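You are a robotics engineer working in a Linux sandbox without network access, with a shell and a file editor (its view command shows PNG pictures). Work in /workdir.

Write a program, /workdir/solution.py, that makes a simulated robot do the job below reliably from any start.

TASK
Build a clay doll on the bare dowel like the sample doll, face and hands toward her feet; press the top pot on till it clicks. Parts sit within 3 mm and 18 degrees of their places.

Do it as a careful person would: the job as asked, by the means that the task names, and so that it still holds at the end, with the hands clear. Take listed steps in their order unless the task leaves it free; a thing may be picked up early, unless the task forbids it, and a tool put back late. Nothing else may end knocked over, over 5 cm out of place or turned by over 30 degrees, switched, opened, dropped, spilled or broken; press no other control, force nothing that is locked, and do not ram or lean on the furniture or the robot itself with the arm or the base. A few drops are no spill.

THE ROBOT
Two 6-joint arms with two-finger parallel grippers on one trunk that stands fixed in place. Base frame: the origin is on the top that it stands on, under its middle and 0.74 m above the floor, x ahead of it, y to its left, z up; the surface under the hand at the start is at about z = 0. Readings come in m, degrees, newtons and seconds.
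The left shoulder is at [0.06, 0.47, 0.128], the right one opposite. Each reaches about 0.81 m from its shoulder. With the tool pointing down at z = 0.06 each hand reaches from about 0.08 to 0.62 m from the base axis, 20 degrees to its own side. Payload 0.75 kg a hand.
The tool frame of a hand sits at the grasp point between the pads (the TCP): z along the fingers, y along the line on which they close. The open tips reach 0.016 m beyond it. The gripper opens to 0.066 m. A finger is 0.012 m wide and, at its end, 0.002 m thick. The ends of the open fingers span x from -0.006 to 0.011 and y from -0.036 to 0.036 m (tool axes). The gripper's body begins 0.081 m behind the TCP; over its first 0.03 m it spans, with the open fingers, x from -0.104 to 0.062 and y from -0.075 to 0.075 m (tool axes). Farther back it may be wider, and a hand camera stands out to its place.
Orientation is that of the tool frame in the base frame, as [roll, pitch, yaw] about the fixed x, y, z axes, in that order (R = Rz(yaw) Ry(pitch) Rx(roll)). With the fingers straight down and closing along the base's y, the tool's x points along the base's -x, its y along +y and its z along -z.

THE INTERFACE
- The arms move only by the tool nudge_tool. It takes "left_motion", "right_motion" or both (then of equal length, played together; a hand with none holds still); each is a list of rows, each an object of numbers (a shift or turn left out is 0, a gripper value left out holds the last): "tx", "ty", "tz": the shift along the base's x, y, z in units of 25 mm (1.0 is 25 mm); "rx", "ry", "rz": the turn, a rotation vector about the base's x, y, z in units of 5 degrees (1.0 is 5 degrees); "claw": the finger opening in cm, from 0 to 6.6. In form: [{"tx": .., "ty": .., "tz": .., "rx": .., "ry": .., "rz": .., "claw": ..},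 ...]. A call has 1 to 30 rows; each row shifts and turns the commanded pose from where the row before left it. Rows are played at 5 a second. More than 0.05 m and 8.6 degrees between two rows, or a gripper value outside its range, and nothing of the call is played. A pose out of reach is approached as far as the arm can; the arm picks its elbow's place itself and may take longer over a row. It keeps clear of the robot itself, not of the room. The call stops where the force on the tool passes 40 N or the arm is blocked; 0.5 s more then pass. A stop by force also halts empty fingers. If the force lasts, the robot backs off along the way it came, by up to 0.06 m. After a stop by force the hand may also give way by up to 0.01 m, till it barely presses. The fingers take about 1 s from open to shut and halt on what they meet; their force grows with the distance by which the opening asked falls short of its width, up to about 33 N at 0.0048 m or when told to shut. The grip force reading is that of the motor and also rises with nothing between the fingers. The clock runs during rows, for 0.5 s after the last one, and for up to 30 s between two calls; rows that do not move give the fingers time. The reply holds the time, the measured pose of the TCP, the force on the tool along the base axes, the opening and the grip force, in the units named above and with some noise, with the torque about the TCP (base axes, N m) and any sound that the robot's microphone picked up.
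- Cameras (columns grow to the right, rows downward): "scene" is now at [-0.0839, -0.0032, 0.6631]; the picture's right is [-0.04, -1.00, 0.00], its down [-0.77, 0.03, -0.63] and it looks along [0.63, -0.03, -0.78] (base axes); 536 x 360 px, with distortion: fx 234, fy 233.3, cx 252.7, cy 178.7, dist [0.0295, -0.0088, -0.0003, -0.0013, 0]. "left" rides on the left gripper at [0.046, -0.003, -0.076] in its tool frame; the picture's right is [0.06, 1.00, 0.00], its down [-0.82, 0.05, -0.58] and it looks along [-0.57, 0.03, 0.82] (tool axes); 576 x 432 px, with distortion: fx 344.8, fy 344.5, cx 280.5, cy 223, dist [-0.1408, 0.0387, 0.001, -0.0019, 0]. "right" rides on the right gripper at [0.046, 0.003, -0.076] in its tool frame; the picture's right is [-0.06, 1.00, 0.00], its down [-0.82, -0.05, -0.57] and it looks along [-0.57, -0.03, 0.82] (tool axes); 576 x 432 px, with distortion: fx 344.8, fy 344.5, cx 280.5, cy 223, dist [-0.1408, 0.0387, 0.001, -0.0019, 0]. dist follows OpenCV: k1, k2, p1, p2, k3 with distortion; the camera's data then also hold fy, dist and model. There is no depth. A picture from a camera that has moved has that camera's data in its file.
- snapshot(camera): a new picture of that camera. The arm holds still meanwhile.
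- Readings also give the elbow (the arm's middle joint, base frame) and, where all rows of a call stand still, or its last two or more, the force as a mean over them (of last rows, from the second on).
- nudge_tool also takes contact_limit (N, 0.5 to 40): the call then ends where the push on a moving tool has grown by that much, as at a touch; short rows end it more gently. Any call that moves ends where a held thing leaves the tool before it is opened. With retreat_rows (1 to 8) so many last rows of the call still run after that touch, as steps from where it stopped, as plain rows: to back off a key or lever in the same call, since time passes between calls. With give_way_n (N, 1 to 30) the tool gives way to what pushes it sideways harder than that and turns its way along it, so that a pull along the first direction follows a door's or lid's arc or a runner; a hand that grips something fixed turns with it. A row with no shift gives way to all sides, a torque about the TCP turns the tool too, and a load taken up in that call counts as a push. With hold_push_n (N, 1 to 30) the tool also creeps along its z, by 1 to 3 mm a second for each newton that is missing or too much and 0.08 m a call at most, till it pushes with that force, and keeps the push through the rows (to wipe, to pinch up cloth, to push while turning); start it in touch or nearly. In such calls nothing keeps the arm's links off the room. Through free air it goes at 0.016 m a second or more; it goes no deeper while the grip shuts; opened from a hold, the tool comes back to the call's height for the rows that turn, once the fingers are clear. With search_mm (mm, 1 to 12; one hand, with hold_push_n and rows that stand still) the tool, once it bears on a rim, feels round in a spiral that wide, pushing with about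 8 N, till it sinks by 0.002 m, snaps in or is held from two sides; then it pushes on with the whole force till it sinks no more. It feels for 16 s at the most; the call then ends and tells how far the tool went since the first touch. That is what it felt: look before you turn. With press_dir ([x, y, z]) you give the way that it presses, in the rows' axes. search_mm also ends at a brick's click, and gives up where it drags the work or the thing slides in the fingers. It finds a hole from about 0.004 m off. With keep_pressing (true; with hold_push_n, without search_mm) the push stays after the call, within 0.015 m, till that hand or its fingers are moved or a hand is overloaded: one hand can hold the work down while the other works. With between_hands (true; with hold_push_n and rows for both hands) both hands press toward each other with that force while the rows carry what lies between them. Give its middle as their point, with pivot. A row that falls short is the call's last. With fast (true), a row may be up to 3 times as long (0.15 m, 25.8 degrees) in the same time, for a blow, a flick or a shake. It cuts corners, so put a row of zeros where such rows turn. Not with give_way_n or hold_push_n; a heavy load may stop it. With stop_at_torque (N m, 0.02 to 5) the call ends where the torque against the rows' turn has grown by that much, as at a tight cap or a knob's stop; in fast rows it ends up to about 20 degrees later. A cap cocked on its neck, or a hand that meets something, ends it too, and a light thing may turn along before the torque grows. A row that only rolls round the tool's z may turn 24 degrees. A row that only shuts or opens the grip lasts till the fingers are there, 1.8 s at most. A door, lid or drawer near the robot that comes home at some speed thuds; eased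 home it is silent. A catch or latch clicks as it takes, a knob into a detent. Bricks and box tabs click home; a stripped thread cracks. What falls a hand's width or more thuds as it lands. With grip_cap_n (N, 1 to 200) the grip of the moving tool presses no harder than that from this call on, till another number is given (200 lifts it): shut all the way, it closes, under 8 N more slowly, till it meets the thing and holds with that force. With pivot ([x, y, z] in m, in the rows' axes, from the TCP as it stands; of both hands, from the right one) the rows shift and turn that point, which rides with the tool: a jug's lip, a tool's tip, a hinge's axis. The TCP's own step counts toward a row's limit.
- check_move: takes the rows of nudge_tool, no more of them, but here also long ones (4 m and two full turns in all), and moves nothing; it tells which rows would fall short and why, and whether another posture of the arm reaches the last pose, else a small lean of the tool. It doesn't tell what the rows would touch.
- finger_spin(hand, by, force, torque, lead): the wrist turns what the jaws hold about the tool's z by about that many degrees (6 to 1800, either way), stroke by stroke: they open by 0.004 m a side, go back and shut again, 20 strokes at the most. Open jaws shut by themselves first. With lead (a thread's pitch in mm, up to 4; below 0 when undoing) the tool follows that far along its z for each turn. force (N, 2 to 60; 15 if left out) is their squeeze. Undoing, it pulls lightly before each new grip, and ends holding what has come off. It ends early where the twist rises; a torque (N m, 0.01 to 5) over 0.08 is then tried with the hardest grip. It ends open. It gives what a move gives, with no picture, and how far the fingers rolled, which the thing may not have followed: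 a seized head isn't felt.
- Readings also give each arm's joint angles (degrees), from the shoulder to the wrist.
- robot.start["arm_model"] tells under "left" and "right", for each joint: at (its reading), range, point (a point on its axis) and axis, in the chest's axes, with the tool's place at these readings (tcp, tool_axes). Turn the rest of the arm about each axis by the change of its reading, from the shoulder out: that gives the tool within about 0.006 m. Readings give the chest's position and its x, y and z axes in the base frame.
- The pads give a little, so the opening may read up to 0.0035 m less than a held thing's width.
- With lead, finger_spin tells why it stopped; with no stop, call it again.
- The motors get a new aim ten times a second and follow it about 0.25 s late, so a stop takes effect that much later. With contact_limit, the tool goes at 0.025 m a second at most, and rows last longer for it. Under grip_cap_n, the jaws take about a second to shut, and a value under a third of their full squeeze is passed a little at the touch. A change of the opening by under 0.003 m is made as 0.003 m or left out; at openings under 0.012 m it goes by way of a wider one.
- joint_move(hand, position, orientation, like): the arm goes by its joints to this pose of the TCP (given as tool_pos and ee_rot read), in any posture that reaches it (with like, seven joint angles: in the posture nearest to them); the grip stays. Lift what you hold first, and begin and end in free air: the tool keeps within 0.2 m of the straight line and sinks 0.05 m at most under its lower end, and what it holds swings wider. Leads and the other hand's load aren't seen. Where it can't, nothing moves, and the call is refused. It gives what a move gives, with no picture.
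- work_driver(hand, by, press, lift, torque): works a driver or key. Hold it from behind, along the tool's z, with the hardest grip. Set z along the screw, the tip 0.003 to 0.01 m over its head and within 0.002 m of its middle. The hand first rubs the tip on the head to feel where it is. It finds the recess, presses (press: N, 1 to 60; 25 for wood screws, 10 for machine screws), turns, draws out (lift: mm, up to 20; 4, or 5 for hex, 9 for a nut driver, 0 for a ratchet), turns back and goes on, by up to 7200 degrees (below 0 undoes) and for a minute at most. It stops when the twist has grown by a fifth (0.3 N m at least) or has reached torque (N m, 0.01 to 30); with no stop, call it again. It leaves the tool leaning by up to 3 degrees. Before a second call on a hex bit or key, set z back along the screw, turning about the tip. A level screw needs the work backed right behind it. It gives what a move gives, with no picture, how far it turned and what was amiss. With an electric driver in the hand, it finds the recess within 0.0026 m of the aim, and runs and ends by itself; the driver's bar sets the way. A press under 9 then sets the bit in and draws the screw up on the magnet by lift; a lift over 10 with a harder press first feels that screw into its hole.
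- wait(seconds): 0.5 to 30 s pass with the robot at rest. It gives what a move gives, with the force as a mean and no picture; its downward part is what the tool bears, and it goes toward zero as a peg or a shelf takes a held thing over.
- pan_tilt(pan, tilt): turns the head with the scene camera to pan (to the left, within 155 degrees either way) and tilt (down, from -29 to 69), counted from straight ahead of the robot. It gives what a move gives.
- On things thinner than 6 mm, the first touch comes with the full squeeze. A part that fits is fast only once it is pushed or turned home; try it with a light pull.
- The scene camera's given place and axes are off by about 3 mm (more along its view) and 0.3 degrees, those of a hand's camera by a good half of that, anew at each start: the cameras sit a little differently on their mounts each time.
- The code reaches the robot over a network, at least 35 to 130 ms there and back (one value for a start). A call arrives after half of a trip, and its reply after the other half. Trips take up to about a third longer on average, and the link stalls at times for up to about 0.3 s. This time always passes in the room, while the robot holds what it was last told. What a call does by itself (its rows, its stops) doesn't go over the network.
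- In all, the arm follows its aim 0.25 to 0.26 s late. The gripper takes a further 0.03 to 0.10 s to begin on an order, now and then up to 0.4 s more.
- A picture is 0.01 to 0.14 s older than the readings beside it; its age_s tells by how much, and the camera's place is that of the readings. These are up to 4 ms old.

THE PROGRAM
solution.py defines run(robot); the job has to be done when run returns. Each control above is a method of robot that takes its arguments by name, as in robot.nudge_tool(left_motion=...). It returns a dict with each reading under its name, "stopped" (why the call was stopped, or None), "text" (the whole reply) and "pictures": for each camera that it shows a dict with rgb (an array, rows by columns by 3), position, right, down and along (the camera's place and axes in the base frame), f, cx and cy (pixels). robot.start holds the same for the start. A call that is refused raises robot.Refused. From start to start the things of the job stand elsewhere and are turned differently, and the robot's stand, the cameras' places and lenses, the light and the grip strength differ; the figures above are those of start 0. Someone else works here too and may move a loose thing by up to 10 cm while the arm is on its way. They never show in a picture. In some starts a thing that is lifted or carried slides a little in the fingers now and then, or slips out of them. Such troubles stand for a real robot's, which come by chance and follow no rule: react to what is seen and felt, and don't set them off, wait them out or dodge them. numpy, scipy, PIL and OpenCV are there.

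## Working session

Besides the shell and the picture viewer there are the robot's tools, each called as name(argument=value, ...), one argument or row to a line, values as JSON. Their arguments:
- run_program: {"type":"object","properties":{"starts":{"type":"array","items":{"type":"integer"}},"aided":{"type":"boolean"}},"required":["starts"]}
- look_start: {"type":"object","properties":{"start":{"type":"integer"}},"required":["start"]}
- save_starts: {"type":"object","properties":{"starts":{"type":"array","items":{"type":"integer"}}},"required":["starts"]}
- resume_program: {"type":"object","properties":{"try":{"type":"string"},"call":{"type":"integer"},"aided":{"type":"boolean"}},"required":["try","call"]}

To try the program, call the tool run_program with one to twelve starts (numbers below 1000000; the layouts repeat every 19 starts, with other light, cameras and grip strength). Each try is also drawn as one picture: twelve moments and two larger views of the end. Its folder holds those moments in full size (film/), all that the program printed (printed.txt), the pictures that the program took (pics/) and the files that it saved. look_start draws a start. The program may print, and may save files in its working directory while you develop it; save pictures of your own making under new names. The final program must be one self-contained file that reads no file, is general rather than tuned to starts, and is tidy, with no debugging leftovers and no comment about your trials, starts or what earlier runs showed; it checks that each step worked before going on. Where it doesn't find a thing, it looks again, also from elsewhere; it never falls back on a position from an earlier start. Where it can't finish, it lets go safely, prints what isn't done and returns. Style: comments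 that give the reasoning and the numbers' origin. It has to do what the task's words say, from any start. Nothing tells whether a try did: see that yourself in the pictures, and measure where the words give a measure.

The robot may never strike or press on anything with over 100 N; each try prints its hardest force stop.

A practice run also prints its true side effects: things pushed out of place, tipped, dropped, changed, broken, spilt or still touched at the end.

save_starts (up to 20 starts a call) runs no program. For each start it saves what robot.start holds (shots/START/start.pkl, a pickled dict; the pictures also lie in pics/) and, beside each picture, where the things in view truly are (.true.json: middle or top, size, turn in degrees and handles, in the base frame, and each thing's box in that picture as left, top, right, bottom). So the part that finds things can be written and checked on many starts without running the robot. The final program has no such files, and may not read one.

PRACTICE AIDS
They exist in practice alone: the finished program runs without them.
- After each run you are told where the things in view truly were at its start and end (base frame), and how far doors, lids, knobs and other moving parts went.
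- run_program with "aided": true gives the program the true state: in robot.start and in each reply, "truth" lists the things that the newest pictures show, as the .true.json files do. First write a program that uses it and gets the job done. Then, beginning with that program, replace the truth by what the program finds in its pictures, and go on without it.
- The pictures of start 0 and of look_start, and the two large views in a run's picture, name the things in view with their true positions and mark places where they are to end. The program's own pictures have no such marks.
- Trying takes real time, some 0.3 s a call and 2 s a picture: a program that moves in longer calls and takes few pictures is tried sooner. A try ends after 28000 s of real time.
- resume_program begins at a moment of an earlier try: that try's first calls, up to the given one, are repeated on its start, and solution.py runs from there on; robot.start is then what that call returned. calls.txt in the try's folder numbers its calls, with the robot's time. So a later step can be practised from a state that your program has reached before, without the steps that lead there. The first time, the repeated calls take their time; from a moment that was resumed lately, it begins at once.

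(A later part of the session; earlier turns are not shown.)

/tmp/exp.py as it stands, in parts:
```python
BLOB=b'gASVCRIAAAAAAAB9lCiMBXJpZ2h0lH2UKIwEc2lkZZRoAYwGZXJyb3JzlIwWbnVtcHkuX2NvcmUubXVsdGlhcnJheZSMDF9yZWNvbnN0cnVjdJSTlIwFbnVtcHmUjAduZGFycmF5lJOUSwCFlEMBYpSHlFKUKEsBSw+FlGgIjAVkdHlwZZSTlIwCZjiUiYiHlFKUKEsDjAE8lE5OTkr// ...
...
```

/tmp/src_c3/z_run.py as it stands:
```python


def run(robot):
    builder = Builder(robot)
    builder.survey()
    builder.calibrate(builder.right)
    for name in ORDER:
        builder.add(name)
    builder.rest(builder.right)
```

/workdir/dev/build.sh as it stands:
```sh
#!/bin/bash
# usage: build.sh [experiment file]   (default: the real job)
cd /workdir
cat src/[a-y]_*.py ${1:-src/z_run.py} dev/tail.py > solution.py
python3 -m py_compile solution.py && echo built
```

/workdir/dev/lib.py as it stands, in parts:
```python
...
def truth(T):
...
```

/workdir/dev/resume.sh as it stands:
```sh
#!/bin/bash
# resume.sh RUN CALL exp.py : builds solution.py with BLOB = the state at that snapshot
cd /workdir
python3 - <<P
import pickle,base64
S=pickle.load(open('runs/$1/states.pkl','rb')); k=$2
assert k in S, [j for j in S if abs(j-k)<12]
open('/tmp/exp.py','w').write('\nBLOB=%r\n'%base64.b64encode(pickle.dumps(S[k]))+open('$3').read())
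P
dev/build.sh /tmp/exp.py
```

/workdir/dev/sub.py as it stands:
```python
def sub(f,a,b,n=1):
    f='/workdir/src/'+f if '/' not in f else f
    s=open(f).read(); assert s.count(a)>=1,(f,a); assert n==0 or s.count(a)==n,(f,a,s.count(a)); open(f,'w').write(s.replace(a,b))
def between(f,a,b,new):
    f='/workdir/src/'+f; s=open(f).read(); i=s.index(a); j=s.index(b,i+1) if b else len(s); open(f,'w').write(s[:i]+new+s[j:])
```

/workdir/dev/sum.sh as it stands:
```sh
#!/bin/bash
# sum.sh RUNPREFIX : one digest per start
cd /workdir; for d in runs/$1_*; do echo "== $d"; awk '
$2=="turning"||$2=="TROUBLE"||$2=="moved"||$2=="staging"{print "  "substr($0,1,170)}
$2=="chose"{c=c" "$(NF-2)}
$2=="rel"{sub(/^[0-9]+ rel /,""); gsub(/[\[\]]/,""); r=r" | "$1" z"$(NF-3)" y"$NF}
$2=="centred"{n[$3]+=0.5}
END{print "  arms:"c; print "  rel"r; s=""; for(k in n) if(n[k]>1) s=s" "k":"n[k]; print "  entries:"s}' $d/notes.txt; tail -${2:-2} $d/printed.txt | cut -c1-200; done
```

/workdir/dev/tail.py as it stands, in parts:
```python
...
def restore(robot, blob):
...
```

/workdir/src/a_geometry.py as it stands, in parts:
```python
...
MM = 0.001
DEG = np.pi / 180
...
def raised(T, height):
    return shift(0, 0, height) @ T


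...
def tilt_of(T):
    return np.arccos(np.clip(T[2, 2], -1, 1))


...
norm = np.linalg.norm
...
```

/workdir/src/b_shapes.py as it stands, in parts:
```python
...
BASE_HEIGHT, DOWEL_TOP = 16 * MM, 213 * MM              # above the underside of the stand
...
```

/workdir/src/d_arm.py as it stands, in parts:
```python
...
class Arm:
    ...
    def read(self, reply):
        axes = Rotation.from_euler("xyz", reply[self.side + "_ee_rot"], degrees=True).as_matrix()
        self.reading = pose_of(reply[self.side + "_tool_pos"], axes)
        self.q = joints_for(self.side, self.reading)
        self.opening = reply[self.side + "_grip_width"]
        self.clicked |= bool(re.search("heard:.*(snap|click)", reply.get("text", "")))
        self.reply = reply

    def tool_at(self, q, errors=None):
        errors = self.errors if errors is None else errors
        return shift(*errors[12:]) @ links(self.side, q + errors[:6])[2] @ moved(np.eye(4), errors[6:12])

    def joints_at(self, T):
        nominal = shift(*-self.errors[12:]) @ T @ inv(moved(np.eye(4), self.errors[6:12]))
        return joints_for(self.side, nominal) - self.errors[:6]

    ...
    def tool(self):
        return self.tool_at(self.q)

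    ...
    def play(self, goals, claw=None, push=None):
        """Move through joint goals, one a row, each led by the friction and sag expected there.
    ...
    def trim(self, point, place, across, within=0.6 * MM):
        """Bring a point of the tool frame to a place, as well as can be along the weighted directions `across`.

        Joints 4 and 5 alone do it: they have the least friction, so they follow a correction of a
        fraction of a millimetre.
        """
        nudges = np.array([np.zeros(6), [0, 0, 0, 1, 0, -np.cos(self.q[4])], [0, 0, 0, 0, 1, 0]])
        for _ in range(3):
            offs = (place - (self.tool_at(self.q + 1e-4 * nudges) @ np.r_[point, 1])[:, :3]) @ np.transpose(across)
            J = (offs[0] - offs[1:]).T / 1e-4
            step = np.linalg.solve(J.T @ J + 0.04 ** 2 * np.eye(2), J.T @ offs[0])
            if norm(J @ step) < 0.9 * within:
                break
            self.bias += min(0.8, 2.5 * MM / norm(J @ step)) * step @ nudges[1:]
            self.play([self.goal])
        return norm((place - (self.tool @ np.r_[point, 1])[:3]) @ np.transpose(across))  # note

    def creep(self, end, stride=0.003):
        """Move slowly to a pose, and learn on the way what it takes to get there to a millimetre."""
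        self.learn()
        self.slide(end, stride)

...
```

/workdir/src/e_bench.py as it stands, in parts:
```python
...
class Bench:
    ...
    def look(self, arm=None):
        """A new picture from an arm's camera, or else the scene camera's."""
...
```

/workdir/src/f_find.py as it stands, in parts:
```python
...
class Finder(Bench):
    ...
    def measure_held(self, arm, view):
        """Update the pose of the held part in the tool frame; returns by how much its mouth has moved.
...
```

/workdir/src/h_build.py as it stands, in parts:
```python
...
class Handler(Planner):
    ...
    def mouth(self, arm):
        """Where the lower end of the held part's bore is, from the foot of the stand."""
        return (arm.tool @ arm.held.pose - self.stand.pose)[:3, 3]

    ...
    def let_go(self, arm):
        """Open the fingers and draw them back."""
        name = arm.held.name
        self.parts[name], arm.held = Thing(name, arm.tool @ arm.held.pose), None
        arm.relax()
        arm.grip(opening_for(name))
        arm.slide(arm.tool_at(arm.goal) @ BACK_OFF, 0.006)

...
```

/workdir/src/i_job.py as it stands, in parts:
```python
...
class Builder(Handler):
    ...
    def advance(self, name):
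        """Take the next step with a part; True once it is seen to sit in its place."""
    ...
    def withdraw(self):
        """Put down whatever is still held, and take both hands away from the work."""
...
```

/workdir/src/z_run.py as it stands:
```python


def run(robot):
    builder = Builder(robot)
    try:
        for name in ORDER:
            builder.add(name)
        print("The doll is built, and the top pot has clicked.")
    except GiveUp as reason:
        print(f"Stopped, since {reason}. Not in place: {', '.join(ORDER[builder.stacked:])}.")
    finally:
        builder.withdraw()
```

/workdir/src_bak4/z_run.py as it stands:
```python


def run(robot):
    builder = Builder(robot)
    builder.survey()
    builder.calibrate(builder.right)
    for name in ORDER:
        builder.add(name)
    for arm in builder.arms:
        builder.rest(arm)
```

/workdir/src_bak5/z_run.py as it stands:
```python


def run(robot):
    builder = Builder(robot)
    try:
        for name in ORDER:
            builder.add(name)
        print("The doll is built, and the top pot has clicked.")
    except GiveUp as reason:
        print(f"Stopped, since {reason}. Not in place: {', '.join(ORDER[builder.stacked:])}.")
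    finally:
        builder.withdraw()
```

```bash
cd /workdir; dev/sum.sh 028 0 | cut -c1-260; grep -E "posed bodice" runs/028_start6/notes.txt | head -3
```

```text
== runs/028_start1
  376 moved large pot [348.0 7.7 9.0] [304.0 -46.0 9.0] 0.79
  arms: right left right right left right right right
  rel | skirt z0.8 y-1.4 | frill z0.5 y3.2 | bodice z-0.1 y-0.4 | necklace z0.1 y-5.9 | head z-0.5 y-0.1 | pad z-0.0 y11.0 | large z37.7 y8.1 | large z-0.3 y-23.4 | small z1.6 y-1.8
  entries:
== runs/028_start10
  220 turning bodice right 23.64 45.00
  349 turning head right -20.52 32.00
  arms: right right right right right right right
  rel | skirt z0.9 y-8.8 | frill z0.8 y-6.1 | bodice z-0.7 y-23.6 | bodice z-0.5 y1.0 | necklace z0.4 y-3.8 | head z-0.3 y20.5 | head z-0.2 y0.6 | pad z0.2 y2.3 | large z36.4 y2.9 | large z37.6 y-8.1 | large z37.8 y-1.7 | large z37.0 y5.3 | large z36.9 y-14.6 
  entries: large:6
== runs/028_start11
  341 TROUBLE pad the fingers missed the pad
  arms: right right right right left right left right right
  rel | skirt z1.1 y-4.6 | frill z0.2 y3.6 | bodice z-0.1 y-0.1 | necklace z0.4 y9.2 | head z-0.5 y0.1 | pad z-0.5 y4.2 | large z39.0 y2.2 | large z-0.4 y-13.3 | small z1.5 y-0.9
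  entries:
== runs/028_start12
  443 TROUBLE small pot the fingers missed the small pot
  449 TROUBLE small pot the right arm was stopped: row 1 steps farther than a row can; nothing moved
  471 TROUBLE small pot the fingers missed the small pot
  476 TROUBLE small pot the right arm was stopped: row 1 steps farther than a row can; nothing moved
  499 TROUBLE small pot the fingers missed the small pot
  504 TROUBLE small pot the right arm was stopped: row 1 steps farther than a row can; nothing moved
  527 TROUBLE small pot the fingers missed the small pot
  532 TROUBLE small pot the right arm was stopped: row 1 steps farther than a row can; nothing moved
  552 TROUBLE small pot the fingers missed the small pot
  557 TROUBLE small pot the right arm was stopped: row 1 steps farther than a row can; nothing moved
  arms: right right right right right right right right right right right right
  rel | skirt z1.1 y-10.8 | frill z-0.2 y0.7 | bodice z-0.7 y-0.1 | necklace z0.6 y6.7 | head z-0.5 y5.1 | pad z-0.1 y8.0 | large z39.9 y-12.3 | large z-0.5 y16.9
  entries:
== runs/028_start13
  arms: right right right right right right right right
  rel | skirt z1.6 y1.5 | frill z1.2 y10.4 | bodice z-0.3 y3.3 | necklace z0.7 y-3.3 | head z-0.2 y0.4 | pad z0.2 y-0.8 | large z38.5 y-2.8 | large z-0.3 y-29.6 | small z2.6 y1.7 | small z1.4 y-5.8
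  entries: frill:3 head:2
== runs/028_start14
  153 staging bodice [379.0 -133.0 9.0]
  274 staging head [385.0 -130.0 9.0]
  arms: right right right right right right right right right right
  rel | skirt z1.1 y-2.0 | frill z0.9 y-2.3 | bodice z-0.8 y0.3 | necklace z0.5 y16.1 | head z-0.3 y-0.6 | pad z0.1 y-20.9 | large z36.5 y-6.8 | large z-0.4 y-0.4 | small z1.9 y-1.1 | small z0.8 y3.5
  entries: large:3
== runs/028_start17
  27 moved stand [284.9 -21.7 8.2] [277.0 68.0 9.0] 0.32
  44 staging skirt [382.0 -280.0 9.0]
  206 turning bodice right 18.95 32.00
  arms: right right right right right right right right right
  rel | skirt z1.5 y-1.4 | frill z0.8 y-1.1 | bodice z-0.4 y-19.0 | bodice z-0.4 y-0.2 | necklace z0.2 y16.4 | head z-0.1 y1.1 | pad z0.2 y14.9 | large z38.3 y11.3 | large z-0.1 y11.9 | small z1.4 y-4.7
  entries:
== runs/028_start18
  363 staging pad [295.0 -175.0 9.0]
  arms: right left right right right right right right right
  rel | skirt z1.1 y-5.7 | frill z0.7 y-0.8 | bodice z-0.5 y3.2 | necklace z0.4 y-7.1 | head z-0.4 y2.6 | pad z0.4 y4.2 | large z39.9 y-3.3 | large z-0.4 y5.9 | small z2.8 y-11.2 | small z2.4 y5.4 | small z1.9 y-4.9
  entries: pad:3
== runs/028_start6
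  144 TROUBLE bodice no way to grip the bodice
  154 TROUBLE bodice no way to grip the bodice
  164 TROUBLE bodice no way to grip the bodice
  174 TROUBLE bodice no way to grip the bodice
  184 TROUBLE bodice no way to grip the bodice
  194 TROUBLE bodice no way to grip the bodice
  204 TROUBLE bodice no way to grip the bodice
  214 TROUBLE bodice no way to grip the bodice
  224 TROUBLE bodice no way to grip the bodice
  234 TROUBLE bodice no way to grip the bodice
  arms: right left
  rel | skirt z1.0 y-2.4 | frill z0.5 y-3.6
  entries:
== runs/028_start8
  407 TROUBLE large pot the fingers missed the large pot
  432 TROUBLE large pot the fingers missed the large pot
  438 TROUBLE large pot the right arm was stopped: row 1 steps farther than a row can; nothing moved
  462 staging large pot [295.0 -148.0 9.0]
  arms: right right right right left right right right right right right
  rel | skirt z-0.0 y4.2 | frill z0.7 y6.8 | bodice z-0.1 y-2.7 | necklace z-0.0 y-14.9 | head z-0.3 y-1.9 | pad z0.3 y6.8 | large z28.1 y8.0 | large z-0.1 y7.8 | small z2.8 y3.0 | small z0.5 y4.5
  entries: skirt:3
144 posed bodice 0.67 [479.4 -210.6 14.2] tilt 86.9 yaw -65 moved [2.9 -2.7 -5.2 -7.4 -7.0 3.0] TRUE [499.0 -206.0 20.0] tilt 82 yaw -144
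154 posed bodice 0.79 [480.3 -209.7 12.0] tilt 82.1 yaw -71 moved [2.4 8.6 -7.5 -10.9 -18.6 -20.5] TRUE [499.0 -206.0 20.0] tilt 82 yaw -144
164 posed bodice 0.81 [480.3 -210.0 11.8] tilt 81.7 yaw -71 moved [2.3 8.3 -7.6 -10.5 -18.9 -20.5] TRUE [499.0 -206.0 20.0] tilt 82 yaw -144
```

```bash
cd /workdir; grep -E "large pot" runs/028_start10/notes.txt | grep -vE " (fits|dowel) " | cut -c1-150 | head -75
```

```text
427 posed large pot 0.81 [368.0 -78.3 8.9] tilt 0.0 yaw 1 moved [-0.2 -0.1 -0.1 -0.0 -0.0 1.2] TRUE [365.0 -76.0 25.0] tilt 0 yaw -61
427 chose large pot right 50.00 11.05
430 near large pot 0.82 [368.9 -78.3 9.3] tilt 0.0 yaw 1 moved [0.9 0.0 0.4 0.0 0.0 -0.1] TRUE [365.0 -76.0 25.0] tilt 0 yaw -61
432 near large pot 0.82 [368.5 -78.4 9.5] tilt 0.0 yaw 1 moved [0.4 -0.0 0.6 0.0 0.0 -0.2] TRUE [365.0 -76.0 25.0] tilt 0 yaw -61
436 at large pot [2.1 0.3 -0.5 0.2 -0.3 -0.3]
437 gripped large pot 40.90
439 held large pot 0.77 [365.3 -81.2 32.3] tilt 0.9 yaw 1 moved [-0.2 0.0 -1.4 0.2 0.0 -0.5] TRUE [364.0 -79.0 47.0] tilt 0 yaw -61
441 held large pot 0.93 [335.5 28.9 250.6] tilt 0.5 yaw 48 moved [-0.1 0.1 -1.5 0.2 0.0 0.2] TRUE [334.0 33.0 266.0] tilt 1 yaw -14
443 held large pot 0.93 [361.2 15.1 238.0] tilt 0.1 yaw 47 moved [-0.1 0.1 -1.5 0.5 0.0 0.5] TRUE [360.0 19.0 253.0] tilt 0 yaw -14
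445 held large pot 0.91 [321.0 42.7 239.9] tilt 0.2 yaw 48 moved [-0.1 0.1 -1.5 0.5 0.0 0.5] TRUE [319.0 47.0 255.0] tilt 0 yaw -13
448 held large pot 0.91 [338.7 29.1 233.9] tilt 0.1 yaw 48 moved [-0.1 0.1 -1.5 0.6 0.0 0.6] TRUE [337.0 33.0 249.0] tilt 0 yaw -13
452 centred large pot 0.59 9.94 0.46
453 centred large pot 0.16 4.03 0.36
456 held large pot 0.91 [339.7 26.9 220.4] tilt 0.2 yaw 49 moved [-0.1 0.1 -1.5 0.1 0.0 -0.1] TRUE [338.0 31.0 235.0] tilt 0 yaw -13
456 entered large pot [-0.7 -2.0 -2.1] 1.70 0.20
458 held large pot 0.91 [339.7 27.0 220.5] tilt 0.2 yaw 49 moved [-0.1 0.0 -1.5 0.0 0.0 -0.2] TRUE [338.0 31.0 235.0] tilt 0 yaw -13
458 entered large pot [-0.7 -1.9 -2.0] 3.97 0.25
460 held large pot 0.92 [340.5 28.2 220.3] tilt 0.2 yaw 49 moved [-0.1 0.1 -1.5 0.3 0.0 0.2] TRUE [339.0 32.0 235.0] tilt 0 yaw -13
460 entered large pot [0.2 -0.8 -2.2] 6.29 0.24
462 held large pot 0.92 [340.2 28.4 220.3] tilt 0.2 yaw 48 moved [-0.1 0.1 -1.5 0.5 0.0 0.5] TRUE [338.0 32.0 235.0] tilt 0 yaw -13
462 entered large pot [-0.2 -0.6 -2.2] 8.49 0.24
464 held large pot 0.93 [340.9 28.3 220.3] tilt 0.3 yaw 48 moved [-0.1 0.1 -1.5 0.4 0.0 0.2] TRUE [339.0 32.0 235.0] tilt 0 yaw -13
464 entered large pot [0.6 -0.7 -2.2] 10.68 0.27
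466 held large pot 0.91 [340.7 29.5 220.5] tilt 0.1 yaw 48 moved [-0.1 0.1 -1.5 0.3 0.0 0.2] TRUE [339.0 34.0 235.0] tilt 0 yaw -13
466 entered large pot [0.4 0.5 -2.0] 12.88 0.14
468 held large pot 0.91 [340.7 28.9 220.3] tilt 1.1 yaw 48 moved [0.0 0.0 0.0 0.0 0.0 0.0] TRUE [339.0 33.0 235.0] tilt 1 yaw -13
468 entered large pot [0.3 -0.1 -2.2] 14.62 1.10
470 held large pot 0.93 [340.2 29.0 220.3] tilt 1.1 yaw 49 moved [0.0 0.0 -0.0 -0.1 0.0 -0.1] TRUE [339.0 33.0 235.0] tilt 1 yaw -13
470 entered large pot [-0.2 0.1 -2.2] 15.00 1.14
474 held large pot 0.92 [341.5 28.1 233.1] tilt 0.2 yaw 48 moved [0.1 -0.0 -0.1 0.1 0.0 -0.0] TRUE [340.0 32.0 248.0] tilt 0 yaw -13
478 centred large pot 1.66 18.04 1.35
480 centred large pot 0.75 9.90 1.00
483 held large pot 0.91 [340.0 29.6 222.2] tilt 0.3 yaw 48 moved [0.0 -0.1 -0.1 0.3 0.0 0.2] TRUE [338.0 34.0 237.0] tilt 1 yaw -13
483 entered large pot [-0.5 0.8 -0.3] 3.00 0.28
487 held large pot 0.91 [338.3 27.5 228.7] tilt 0.6 yaw 48 moved [0.1 -0.0 -0.1 0.3 0.0 0.3] TRUE [337.0 32.0 244.0] tilt 0 yaw -13
491 centred large pot 1.11 5.35 0.79
495 centred large pot 0.99 1.97 0.94
498 held large pot 0.91 [337.2 25.7 222.8] tilt 0.4 yaw 49 moved [0.0 -0.1 -0.1 0.0 0.0 -0.1] TRUE [335.0 30.0 238.0] tilt 1 yaw -12
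498 entered large pot [-3.1 -3.3 0.3] 2.47 0.38
500 held large pot 0.92 [336.9 25.6 222.7] tilt 0.3 yaw 49 moved [0.0 -0.1 -0.1 0.1 0.0 -0.0] TRUE [335.0 30.0 238.0] tilt 1 yaw -12
500 entered large pot [-3.4 -3.4 0.3] 3.00 0.32
504 held large pot 0.93 [340.5 28.8 231.2] tilt 0.9 yaw 47 moved [0.1 -0.0 -0.1 0.5 0.0 0.4] TRUE [339.0 33.0 246.0] tilt 0 yaw -13
508 centred large pot 0.75 3.65 1.10
511 centred large pot 0.73 0.57 0.85
514 held large pot 0.91 [337.3 31.0 223.0] tilt 0.6 yaw 49 moved [0.0 -0.1 -0.2 -0.1 0.0 -0.4] TRUE [336.0 35.0 238.0] tilt 1 yaw -12
514 entered large pot [-2.7 2.0 0.4] 2.51 0.55
516 held large pot 0.93 [336.6 29.4 223.3] tilt 0.2 yaw 49 moved [0.0 -0.0 -0.1 0.2 0.0 0.1] TRUE [335.0 34.0 238.0] tilt 0 yaw -12
516 entered large pot [-3.4 0.4 0.7] 3.00 0.16
520 held large pot 0.93 [339.5 28.2 234.1] tilt 0.2 yaw 48 moved [-0.0 -0.1 -0.1 0.3 -0.0 -0.0] TRUE [338.0 32.0 249.0] tilt 0 yaw -13
523 centred large pot 0.08 9.12 0.15
524 centred large pot 0.44 4.14 0.24
527 held large pot 0.94 [343.3 28.8 222.8] tilt 0.7 yaw 48 moved [-0.0 -0.1 -0.2 0.3 0.0 -0.1] TRUE [341.0 33.0 238.0] tilt 1 yaw -13
527 entered large pot [3.5 -0.1 -0.0] 2.41 0.72
529 held large pot 0.93 [343.3 28.3 222.9] tilt 0.6 yaw 49 moved [-0.0 -0.1 -0.2 0.1 0.0 -0.2] TRUE [341.0 32.0 238.0] tilt 1 yaw -13
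529 entered large pot [3.5 -0.6 0.1] 3.00 0.60
533 held large pot 0.94 [340.8 29.2 228.7] tilt 1.0 yaw 48 moved [-0.1 -0.1 -0.1 0.1 -0.0 -0.2] TRUE [339.0 33.0 243.0] tilt 0 yaw -14
537 centred large pot 0.25 7.48 0.61
540 centred large pot 0.67 -1.73 0.83
543 held large pot 0.65 [341.8 33.5 222.2] tilt 10.9 yaw 49 moved [0.0 0.0 0.0 0.0 0.0 0.0] TRUE [342.0 40.0 237.0] tilt 4 yaw -13
543 entered large pot [1.6 3.8 -3.4] 0.40 10.91
544 down large pot 184.61 [-0.1 1.1 23.8] 2.56
545 down large pot 184.61 [-2.3 -1.4 15.7] 7.56
546 held large pot 0.66 [339.2 28.9 216.5] tilt 20.1 yaw 48 moved [0.0 0.0 0.0 0.0 0.0 0.0] TRUE [339.0 38.0 231.0] tilt 21 yaw -14
556 placed large pot 0.49 [341.5 33.4 213.5] tilt 13.5 yaw -0 moved [-0.3 0.5 0.4 -5.8 12.2 2.9] TRUE [341.0 40.0 230.0] tilt 22 yaw -14
556 rel large pot [-0.3 0.5 36.4 -5.8 12.2 2.9]
558 near large pot 0.77 [342.6 34.1 213.9] tilt 15.6 yaw 2 moved [1.1 0.7 0.4 -7.7 -5.3 4.1] TRUE [341.0 40.0 230.0] tilt 22 yaw -14
565 pressing large pot right 55.00 0.95 [3.4 7.9 0.0] 203.39
566 pressed large pot 205.05 -0.79 [6.2 11.6 7.3] [4.9 10.3] 0.00
567 pressed large pot 205.41 1.52 [-0.7 1.6 2.9] [4.4 8.1] 0.00
568 pressed large pot 205.39 4.08 [-1.1 -1.1 3.3] [4.3 8.0] 0.00
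569 pressed large pot 205.67 6.63 [0.0 0.8 4.9] [3.8 8.1] 0.00
570 pressed large pot 205.25 9.35 [-2.6 -4.8 4.7] [3.5 8.6] 0.00
571 pressed large pot 205.03 11.81 [-2.2 -1.9 6.6] [3.9 9.1] 0.00
572 pressed large pot 204.52 14.16 [-2.2 -3.7 6.0] [6.3 9.1] 0.00
573 pressed large pot 204.21 16.77 [4.7 9.2 15.7] [6.0 10.0] 0.00
```

```bash
cd /workdir; for d in runs/023_* runs/026_* runs/028_*; do echo -n "${d#runs/}: "; grep -E "^[0-9]+ (entered|down|rel|pressed|centred) large" $d/notes.txt | tr -d '[]' | awk '$2=="centred"{printf "|"} $2=="entered"{printf " %.1f@%.0f/%.0f°", -$7,$8,$9} $2=="down"{printf " D%.1f@%.0f", 213-$5-$8,$9} $2=="rel"{printf " REL z%.1f t%.0f", 36-$7, sqrt($8*$8+$9*$9); p=0} $2=="pressed"{if(!p&&$5<196){printf " moves@%.0f",$6;p=1}}'; echo; done | cut -c1-420
```

```text
023_start15: || 2.9@1/0° 3.2@3/0° 3.2@5/0° 3.5@8/0° 4.0@10/0° 4.6@12/0° 5.1@14/0° 6.3@15/0° REL z-3.1 t2 moves@28 REL z35.8 t1
023_start16: || 3.2@2/0° 3.3@3/0° 3.5@6/0° 4.6@8/0° 4.9@10/0° 5.5@12/0° 7.4@15/0° D7.9@15 REL z-1.8 t1 moves@27 REL z36.5 t3
023_start3: || 3.2@1/1° 4.7@3/1° 5.0@5/1° 5.2@7/1° 6.2@10/1° 6.6@12/1° D6.8@14 D6.8@15 REL z-2.1 t2 moves@31 REL z36.2 t2
023_start9: || 2.8@1/0° 3.4@3/0° 3.5@5/0° 3.9@8/0° 3.9@10/0° 5.0@12/0° 5.4@14/0° 7.8@15/2° REL z-2.2 t3 moves@20 REL z35.8 t1
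026_start0: || 2.4@1/0° 2.6@4/0° 2.7@5/1° 2.7@7/0° 2.5@9/0° 2.1@11/0° 4.9@13/0° 5.4@14/1° 5.7@15/2° REL z-3.0 t3 moves@24 REL z36.2 t2
026_start1: 
026_start12: 
026_start2: || 3.0@3/1° 3.0@5/1° 3.1@8/1° 3.2@11/2° 5.3@14/3° 5.6@15/5° 6.0@15/5° REL z-4.0 t12 moves@31 REL z36.3 t2
026_start4: || 1.5@2/0° 2.2@5/0° 4.1@7/0° 4.5@8/0° 6.9@10/0° D13.3@11 D18.9@10 D24.6@10 D29.8@10 D34.7@9 D36.2@9 D39.4@11 D45.3@13 REL z36.0 t1 moves@0 REL z35.9 t1
026_start5: || 2.7@2/0° 2.8@4/0° 2.7@7/0° 2.9@9/0° 3.3@11/1° 3.7@13/0° 3.5@15/0° REL z-5.2 t2 moves@34 REL z36.0 t2
026_start6: 
026_start7: || 2.2@2/1° 2.7@5/2° 3.2@6/2° 3.2@8/2° 3.3@10/2° 3.9@12/2° 4.2@14/2° 4.4@15/2° REL z-3.6 t4 moves@32 REL z36.5 t1
028_start1: || 2.8@1/0° 3.3@3/0° 4.6@5/0° 4.8@7/0° 5.6@9/0° 5.7@11/0° 6.1@13/0° 6.7@15/0° REL z-1.7 t2 moves@30 REL z36.3 t2
028_start10: || 2.1@2/0° 2.0@4/0° 2.2@6/0° 2.2@8/0° 2.2@11/0° 2.0@13/0° 2.2@15/1° 2.2@15/1°|| 0.3@3/0°|| -0.3@2/0° -0.3@3/0°|| -0.4@3/1° -0.7@3/0°|| 0.0@2/1° -0.1@3/1°|| 3.4@0/11° D4.6@3 D12.7@8 REL z-0.4 t14 REL z-1.6 t7 REL z-1.8 t13 REL z-1.0 t3 REL z-0.9 t4 REL z2.0 t12 REL z2.5 t11
028_start11: || 2.8@1/1° 4.1@3/0° 4.2@5/0° 4.0@7/0° 4.7@9/0° 5.1@11/0° 6.2@13/0° 6.6@15/0° D6.5@15 REL z-3.0 t2 moves@39 REL z36.4 t2
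028_start12: || 2.5@1/1° 3.2@5/0° 3.3@7/0° 3.7@10/0° 4.8@12/0° 5.1@14/0° 5.6@15/0° REL z-3.9 t1 moves@37 REL z36.5 t1
028_start13: || 3.4@1/2° 4.1@3/2° 4.3@5/2° 4.8@6/2° 5.0@8/2° 5.9@10/2° 6.2@11/2° 6.6@14/2° D7.2@15 REL z-2.5 t2 moves@32 REL z36.3 t2
028_start14: || -0.2@3/1° -0.2@3/1°|| -0.3@3/0° -0.1@3/0°|| 3.1@1/1° 4.8@3/0° 4.9@4/0° 5.4@7/1° 6.4@9/0° 6.8@11/0° D8.1@13 D8.8@15 REL z-0.5 t2 moves@25 REL z36.4 t2
028_start17: || 3.2@1/0° 3.3@3/0° 4.3@6/0° 4.6@7/0° 5.2@10/0° 5.7@12/0° 6.9@14/0° D7.9@15 REL z-2.3 t1 moves@31 REL z36.1 t1
028_start18: || 3.3@2/0° 3.3@4/0° 3.3@7/0° 4.8@10/0° 5.1@12/0° 5.8@14/1° 5.8@15/1° REL z-3.9 t2 moves@36 REL z36.4 t2
028_start6: 
028_start8: || 2.8@1/1° 3.4@4/0° 4.5@5/0° 6.2@7/0° 7.0@9/0° D9.4@11 D11.4@12 D14.7@14 D17.4@15 REL z7.9 t5 moves@1 REL z36.1 t1
```

```bash
cd /workdir; cat > /tmp/e.py <<'E'
exec(open('dev/sub.py').read())
sub('d_arm.py','''            self.play([self.goal])
        return norm((place''','''            self.play([self.goal])
        # That has changed the height; the goal follows, while the command stays as it is.
        aim = self.tool_at(self.goal)
        there = self.joints_at(raised(aim, self.tool[2, 3] - aim[2, 3]))
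        if not np.isnan(there).any():
            self.bias, self.goal = self.bias + self.goal - there, there
        return norm((place''')
E
python3 /tmp/e.py; cat > dev/exp8.py <<'E'

def run(robot):
    b = restore(robot, BLOB); arm = b.right
    line = arm.tool_at(arm.goal)
    for _ in range(9):
        arm.play([arm.goal] * 3, push=arm.push + 2)
        b.measure_held(arm, b.look(arm)); T = REC.truth['large water pot']
        print(round(arm.push), (b.mouth(arm) - [0, 0, DOWEL_TOP]) / MM, round(tilt_of(arm.tool @ arm.held.pose) / DEG), arm.reply['right_contact_force'], T['centre'], T['tilt'])
E
dev/resume.sh 028_start10 470 dev/exp8.py; cat dev/ent.py
```

```text
built
import pickle,sys,numpy as np,re
np.set_printoptions(precision=1,suppress=True,linewidth=200)
TN={'skirt':'doll skirt','frill':'doll frill','bodice':'doll bodice','necklace':'doll necklace','head':'doll head','pad':'pot pad','large pot':'large water pot','small pot':'small water pot'}
for run in sys.argv[2:]:
    log=pickle.load(open(f'/workdir/runs/{run}/log.pkl','rb')); print(run)
    for l in open(f'/workdir/runs/{run}/notes.txt'):
        m=re.match(r'(\d+) entered (.*?) (\[.*)',l)
        if not m or not re.search(sys.argv[1],m[2]): continue
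        k=int(m[1]); T={t['name']:t for t in log[k][2].get('truth',[])}; p,s=T.get(TN[m[2]]),T.get('doll stand')
        F=lambda j:np.array(log[j][2]['right_contact_force'])
        print(k,m[2],m[3],'F',F(k-2),F(k-1),'true off',(np.array(p['centre'])-s['centre'])[:2]*1000 if p and s else None,'foot',p['foot_top_z'],'tilt',p['tilt'],'stand',s and (s['centre'],s['tilt']))
```

resume_program(
  try="028_start10",
  call=470,
  aided=true,
)

```text
start 10: the program ran to its end; ended at 749 s after 18 calls; force stops 0; side effects: doll pot is still touched; picture: runs/029_start10/film.png
truly, at the start (base frame, m): doll skirt middle [0.525, 0.081, 0.017], turned 115.0 degrees; doll frill middle [0.35, 0.13, 0.023], turned -156.0 degrees; doll bodice middle [0.211, -0.113, 0.018], turned 97.0 degrees; doll necklace middle [0.433, 0.008, 0.014], turned 108.0 degrees; doll head middle [0.443, -0.085, 0.027], turned 0.0 degrees; pot pad middle [0.437, 0.115, 0.014], turned -135.0 degrees; large water pot middle [0.365, -0.076, 0.025], turned 29.0 degrees; small water pot middle [0.502, -0.267, 0.013], turned -81.0 degrees; doll stand middle [0.335, 0.03, 0.115], turned 90.0 degrees; narrow project board middle [0.375, 0.03, 0.005], turned 90.0 degrees; sample doll middle [0.338, 0.265, 0.122], turned 90.0 degrees
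truly, at the end (base frame, m): doll skirt middle [0.338, 0.032, 0.042], turned 47.0 degrees; doll frill middle [0.338, 0.031, 0.073], turned -144.0 degrees; doll bodice middle [0.344, 0.031, 0.105], turned 92.0 degrees; doll necklace middle [0.338, 0.031, 0.127], turned 89.0 degrees; doll head middle [0.331, 0.031, 0.15], turned 90.0 degrees; pot pad middle [0.338, 0.032, 0.172], turned 144.0 degrees; large water pot middle [0.339, 0.036, 0.231], turned 77.0 degrees; small water pot middle [0.502, -0.267, 0.013], turned -81.0 degrees; doll stand middle [0.338, 0.032, 0.115], turned 89.0 degrees; narrow project board middle [0.375, 0.03, 0.005], turned 90.0 degrees; sample doll middle [0.338, 0.265, 0.122], turned 90.0 degrees
17 [-0.62 -1.35 -3.17] 6 [-3.7, -5.0, 5.2] [0.339, 0.033, 0.234] 5
19 [-0.48 -1.27 -3.21] 6 [1.7, 1.2, 11.0] [0.339, 0.034, 0.234] 6
21 [-0.55 -1.07 -3.36] 6 [-1.8, -1.9, 7.5] [0.339, 0.034, 0.234] 6
23 [-0.83 -1.46 -3.84] 8 [0.9, 2.0, 11.0] [0.339, 0.034, 0.233] 8
25 [-0.88 -1.61 -4.31] 9 [-3.5, -3.0, 8.2] [0.339, 0.035, 0.232] 11
27 [-0.67 -1.79 -4.09] 9 [-2.1, -0.9, 11.2] [0.339, 0.035, 0.232] 13
29 [-0.88 -2.24 -3.49] 10 [-0.1, 0.2, 11.6] [0.339, 0.035, 0.232] 16
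31 [-1.33 -2.88 -5.37] 20 [-1.5, -1.0, 11.5] [0.339, 0.035, 0.231] 20
33 [-1.28 -2.8  -5.4 ] 20 [1.8, 5.3, 16.2] [0.339, 0.036, 0.231] 20
calls 19 cpu 1
```

```bash
cd /workdir; cat > dev/exp8.py <<'E'

def run(robot):
    b = restore(robot, BLOB); arm = b.right; b.threaded = True
    b.let_go(arm)
    for _ in range(4):
        done = b.advance('large pot'); T = REC.truth['large water pot']; print(T['centre'], T['tilt'])
        if done: break
    b.withdraw()
E
dev/resume.sh 028_start10 470 dev/exp8.py
```

```text
built
```

resume_program(
  try="028_start10",
  call=470,
  aided=true,
)

```text
start 10: the program ran to its end; ended at 823 s after 54 calls; force stops 0; side effects: none; picture: runs/030_start10/film.png
truly, at the start (base frame, m): doll skirt middle [0.525, 0.081, 0.017], turned 115.0 degrees; doll frill middle [0.35, 0.13, 0.023], turned -156.0 degrees; doll bodice middle [0.211, -0.113, 0.018], turned 97.0 degrees; doll necklace middle [0.433, 0.008, 0.014], turned 108.0 degrees; doll head middle [0.443, -0.085, 0.027], turned 0.0 degrees; pot pad middle [0.437, 0.115, 0.014], turned -135.0 degrees; large water pot middle [0.365, -0.076, 0.025], turned 29.0 degrees; small water pot middle [0.502, -0.267, 0.013], turned -81.0 degrees; doll stand middle [0.335, 0.03, 0.115], turned 90.0 degrees; narrow project board middle [0.375, 0.03, 0.005], turned 90.0 degrees; sample doll middle [0.338, 0.265, 0.122], turned 90.0 degrees
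truly, at the end (base frame, m): doll skirt middle [0.338, 0.035, 0.042], turned 47.0 degrees; doll frill middle [0.337, 0.035, 0.073], turned -144.0 degrees; doll bodice middle [0.344, 0.035, 0.105], turned 92.0 degrees; doll head middle [0.331, 0.035, 0.15], turned 90.0 degrees; pot pad middle [0.338, 0.034, 0.172], turned 144.0 degrees; large water pot middle [0.337, 0.035, 0.193], turned 78.0 degrees; small water pot middle [0.502, -0.267, 0.013], turned -81.0 degrees; sample doll middle [0.338, 0.265, 0.122], turned 90.0 degrees
[0.337, 0.035, 0.193] 1
[0.337, 0.035, 0.193] 1
calls 55 cpu 11
```

```bash
cd /workdir; grep -vE " (fits|stock|feet|yaw) " runs/030_start10/notes.txt | cut -c1-150 | head -50
```

```text
10 rel large pot [0.2 -0.3 41.8 -2.0 0.7 -1.1]
19 pressing large pot right 55.00 0.98 [0.5 1.4 0.0] 209.77
20 pressed large pot 210.65 0.00 [4.3 7.4 1.6] [2.4 0.5] 0.00
21 pressed large pot 210.62 1.17 [4.9 9.4 4.5] [2.3 -0.2] 0.00
22 pressed large pot 210.46 4.13 [0.7 3.2 3.1] [1.3 -1.0] 0.00
23 pressed large pot 210.31 7.01 [-3.9 -6.0 -1.3] [0.7 -2.2] 0.00
24 pressed large pot 210.30 9.82 [-4.0 -7.7 -0.1] [1.0 -1.1] 0.00
25 pressed large pot 210.04 12.62 [-2.7 -6.2 2.7] [2.4 0.5] 0.00
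26 pressed large pot 209.87 15.24 [0.1 -2.0 4.7] [2.7 0.9] 0.00
27 pressed large pot 208.74 17.76 [-1.0 -3.0 7.7] [2.4 1.2] 0.00
28 pressed large pot 207.78 19.60 [1.0 -2.1 8.8] [1.9 1.1] 0.00
29 pressed large pot 207.22 22.00 [1.9 -1.4 11.9] [0.8 -1.2] 0.00
30 pressed large pot 206.68 24.10 [4.4 2.5 15.9] [1.5 0.7] 0.00
31 pressed large pot 206.50 26.77 [2.8 0.3 16.3] [1.5 1.1] 0.00
32 pressed large pot 206.08 29.32 [3.7 3.3 17.1] [1.4 1.1] 0.00
33 pressed large pot 203.91 31.62 [4.3 3.0 20.7] [0.1 -0.6] 0.00
34 pressed large pot 199.61 33.32 [4.7 4.9 20.5] [0.2 0.2] 0.00
35 pressed large pot 195.21 33.75 [4.2 3.0 19.5] [-0.3 -0.9] 0.00
36 pressed large pot 190.04 34.11 [6.0 3.8 20.0] [-0.1 -0.6] 0.00
37 pressed large pot 184.56 34.01 [5.6 3.2 20.2] [0.4 -0.3] 0.00
38 pressed large pot 179.56 33.72 [5.6 3.6 20.1] [-0.1 -0.7] 0.00
39 pressed large pot 174.79 33.73 [4.4 3.5 19.6] [0.2 -0.1] 0.00
40 pressed large pot 170.30 33.86 [4.6 4.1 19.4] [0.2 -0.2] 0.00
41 pressed large pot 168.19 34.16 [4.8 3.6 21.5] [-0.1 -0.4] 0.00
42 pressed large pot 168.18 35.88 [3.9 1.3 21.9] [-0.1 -0.4] 0.00
53 rel large pot [0.0 -0.4 -0.3 0.5 -0.3 -8.0]
```

```bash
cd /workdir; awk '$1>=425 && $1<=450' runs/028_start12/notes.txt | cut -c1-170; echo; awk '$1>=392 && $1<=462' runs/028_start8/notes.txt | grep -v stock | cut -c1-170; echo; awk '$1>=325 && $1<=342' runs/028_start11/notes.txt | grep -v stock | cut -c1-170
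```

```text
425 feet stand 0.94 [191.0 -65.3 9.0] tilt 0.0 yaw 1 moved [0.4 -0.0 -0.1 0.0 0.0 -7.8] TRUE [184.0 -68.0 115.0] tilt 0 yaw 1
426 stock  [-2.1 1.0 -0.0 -1.0 -0.4 0.1]
427 placed large pot 0.76 [190.0 -66.1 177.1] tilt 1.3 yaw 18 moved [-0.2 -0.5 -0.0 -1.3 -0.1 16.9] TRUE [184.0 -68.0 193.0] tilt 1 yaw -32
427 rel large pot [-0.2 -0.5 -0.5 -1.4 0.0 16.9]
427 placed bodice 0.86 [190.6 -65.6 87.0] tilt 1.2 yaw 5 moved [0.4 -0.1 -0.5 -0.6 -1.0 19.3] TRUE [190.0 -67.0 105.0] tilt 0 yaw 6
427 yaw bodice 4.29
427 placed head 0.75 [190.2 -66.2 132.0] tilt 2.1 yaw 6 moved [-0.4 -0.2 -0.7 -2.1 -0.3 5.0] TRUE [178.0 -68.0 150.0] tilt 0 yaw 6
427 yaw head 4.98
429 stock  [-2.7 0.8 2.0 -0.6 -0.9 -0.2]
431 stock  [-3.7 0.6 1.5 -0.8 -0.4 0.2]
432 posed small pot 0.82 [141.9 -355.3 9.2] tilt 0.0 yaw 9 moved [-0.6 0.0 0.2 -0.0 -0.0 -6.6] TRUE [131.0 -357.0 22.0] tilt 0 yaw 164
432 chose small pot right 90.00 -26.87
434 stock  [-3.3 0.5 2.4 0.1 0.6 0.1]
435 near small pot 0.77 [140.2 -355.3 9.0] tilt 0.0 yaw 8 moved [-1.7 0.0 -0.1 0.0 -0.0 -0.7] TRUE [131.0 -357.0 22.0] tilt 0 yaw 164
436 stock  [-3.3 -0.3 0.4 -0.6 0.8 0.1]
437 near small pot 0.78 [140.4 -355.2 9.0] tilt 0.0 yaw 9 moved [-1.5 0.1 -0.2 0.0 -0.0 0.2] TRUE [131.0 -357.0 22.0] tilt 0 yaw 164
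442 at small pot [0.2 0.9 28.4 -0.3 0.3 0.0]
443 gripped small pot 0.00
443 TROUBLE small pot the fingers missed the small pot
448 stock  [1.6 8.3 53.8 0.7 2.1 0.6]
449 TROUBLE small pot the right arm was stopped: row 1 steps farther than a row can; nothing moved

395 posed large pot 0.83 [90.3 14.1 0.2] tilt 0.0 yaw -2 moved [-0.4 0.2 0.2 -0.0 -0.0 -3.1] TRUE [85.0 15.0 16.0] tilt 0 yaw 168
395 chose large pot right 50.00 108.46
398 near large pot 0.61 [90.4 14.1 -0.0] tilt 0.0 yaw -2 moved [0.1 0.0 -0.2 0.0 -0.0 -0.2] TRUE [85.0 15.0 16.0] tilt 0 yaw 168
400 near large pot 0.63 [90.5 14.5 -0.2] tilt 0.0 yaw -1 moved [0.1 0.4 -0.4 -0.0 0.0 0.7] TRUE [85.0 15.0 16.0] tilt 0 yaw 168
406 at large pot [4.8 -7.3 12.2 0.4 -0.0 0.1]
407 gripped large pot 0.00
407 TROUBLE large pot the fingers missed the large pot
420 posed large pot 0.78 [86.3 29.6 0.1] tilt 0.0 yaw -5 moved [-0.6 0.5 0.1 -0.0 -0.0 -0.3] TRUE [81.0 31.0 16.0] tilt 0 yaw -175
420 chose large pot right 41.00 104.58
423 near large pot 0.59 [86.5 29.3 0.2] tilt 0.0 yaw -5 moved [0.2 -0.3 0.1 -0.0 -0.0 0.4] TRUE [81.0 31.0 16.0] tilt 0 yaw -175
425 near large pot 0.74 [86.1 30.5 -0.1] tilt 0.0 yaw -6 moved [-0.1 0.9 -0.1 -0.0 -0.0 -0.8] TRUE [81.0 31.0 16.0] tilt 0 yaw -175
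431 at large pot [9.4 -23.1 15.0 -1.0 -0.7 0.0]
432 gripped large pot 0.00
432 TROUBLE large pot the fingers missed the large pot
438 TROUBLE large pot the right arm was stopped: row 1 steps farther than a row can; nothing moved
448 posed large pot 0.86 [86.1 31.0 -0.3] tilt 0.0 yaw 30 moved [-0.0 -0.5 -0.3 0.0 -0.0 4.0] TRUE [81.0 31.0 16.0] tilt 0 yaw -175
448 chose large pot right 81.00 149.55
451 near large pot 0.76 [86.3 30.7 -0.0] tilt 0.0 yaw 30 moved [0.3 -0.2 0.3 0.0 -0.0 -0.0] TRUE [81.0 31.0 16.0] tilt 0 yaw -175
453 near large pot 0.71 [86.5 30.6 -0.1] tilt 0.0 yaw 30 moved [0.4 -0.4 0.2 0.0 -0.0 0.8] TRUE [81.0 31.0 16.0] tilt 0 yaw -175
459 at large pot [7.5 -5.5 16.7 -1.1 -1.3 0.0]
460 gripped large pot 25.20
462 fits large pot 0.71 [70.6 61.4 63.5] [0.2 0.0 -0.2 -0.1 0.0 0.7]
462 held large pot 0.71 [80.2 36.5 7.3] tilt 1.2 yaw 31 moved [1.2 -0.1 0.2 -0.1 -0.0 -0.6] TRUE [74.0 38.0 24.0] tilt 1 yaw -175
462 staging large pot [295.0 -148.0 9.0]

329 posed pad 0.63 [80.1 42.3 -0.3] tilt 0.0 yaw -17 moved [0.1 -0.5 -0.3 0.0 -0.0 -15.3] TRUE [80.0 47.0 5.0] tilt 0 yaw -84
329 chose pad right 81.00 143.27
332 near pad 0.56 [80.2 41.5 0.0] tilt 0.0 yaw -17 moved [0.0 -0.8 0.3 -0.0 0.0 -0.5] TRUE [80.0 47.0 5.0] tilt 0 yaw -84
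334 near pad 0.58 [80.2 41.2 0.3] tilt 0.0 yaw -16 moved [0.1 -1.1 0.6 0.0 0.0 0.3] TRUE [80.0 47.0 5.0] tilt 0 yaw -84
340 at pad [6.8 -6.8 16.9 -1.2 -1.4 0.1]
341 gripped pad 0.00
341 TROUBLE pad the fingers missed the pad
```

```bash
cd /workdir && dev/build.sh && wc -l src/*.py solution.py && ls dev runs | head -120
```

```text
built
   117 src/a_geometry.py
   146 src/b_shapes.py
   272 src/c_vision.py
   254 src/d_arm.py
   288 src/e_bench.py
   246 src/f_find.py
   171 src/g_plan.py
   228 src/h_build.py
   136 src/i_job.py
    12 src/z_run.py
  1959 solution.py
  3829 total
dev:
ba.py
base0.py
base1.py
base2.py
boxcal.py
build.sh
cal0.py
colstat.py
colstat2.py
dry.py
ent.py
exp1.py
exp2.py
exp3.py
exp4.py
exp5.py
exp6.py
exp7.py
exp8.py
fiterr.py
fitfinger.py
fitshape.py
joints.py
jolts.py
kin0.py
lib.py
load.py
mont.py
n.sh
plot.py
restate.py
resume.sh
shapes_tpl.py
show.py
st.py
sub.py
sum.sh
t.py
t_detect.py
t_plan.py
tail.py
vis0.py

runs:
002_start1
003_start0
004_start0
005_start0
005_start19
006_start0
007_start0
007_start4
008_start0
010_start0
010_start3
011_start0
011_start3
011_start9
012_start3
013_start15
013_start3
014_start15
014_start3
015_start15
015_start3
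016_start15
017_start15
017_start16
017_start3
017_start9
018_start3
019_start3
020_start3
021_start15
021_start16
021_start3
021_start9
022_start9
023_start15
023_start16
023_start3
023_start9
024_start16
025_start16
026_start0
026_start1
026_start12
026_start2
026_start4
026_start5
026_start6
026_start7
027_start10
027_start11
027_start12
027_start13
027_start14
027_start17
027_start18
027_start2
027_start22
027_start32
027_start35
027_start6
028_start1
028_start10
028_start11
028_start12
028_start13
028_start14
028_start17
028_start18
028_start6
028_start8
029_start10
030_start10
```

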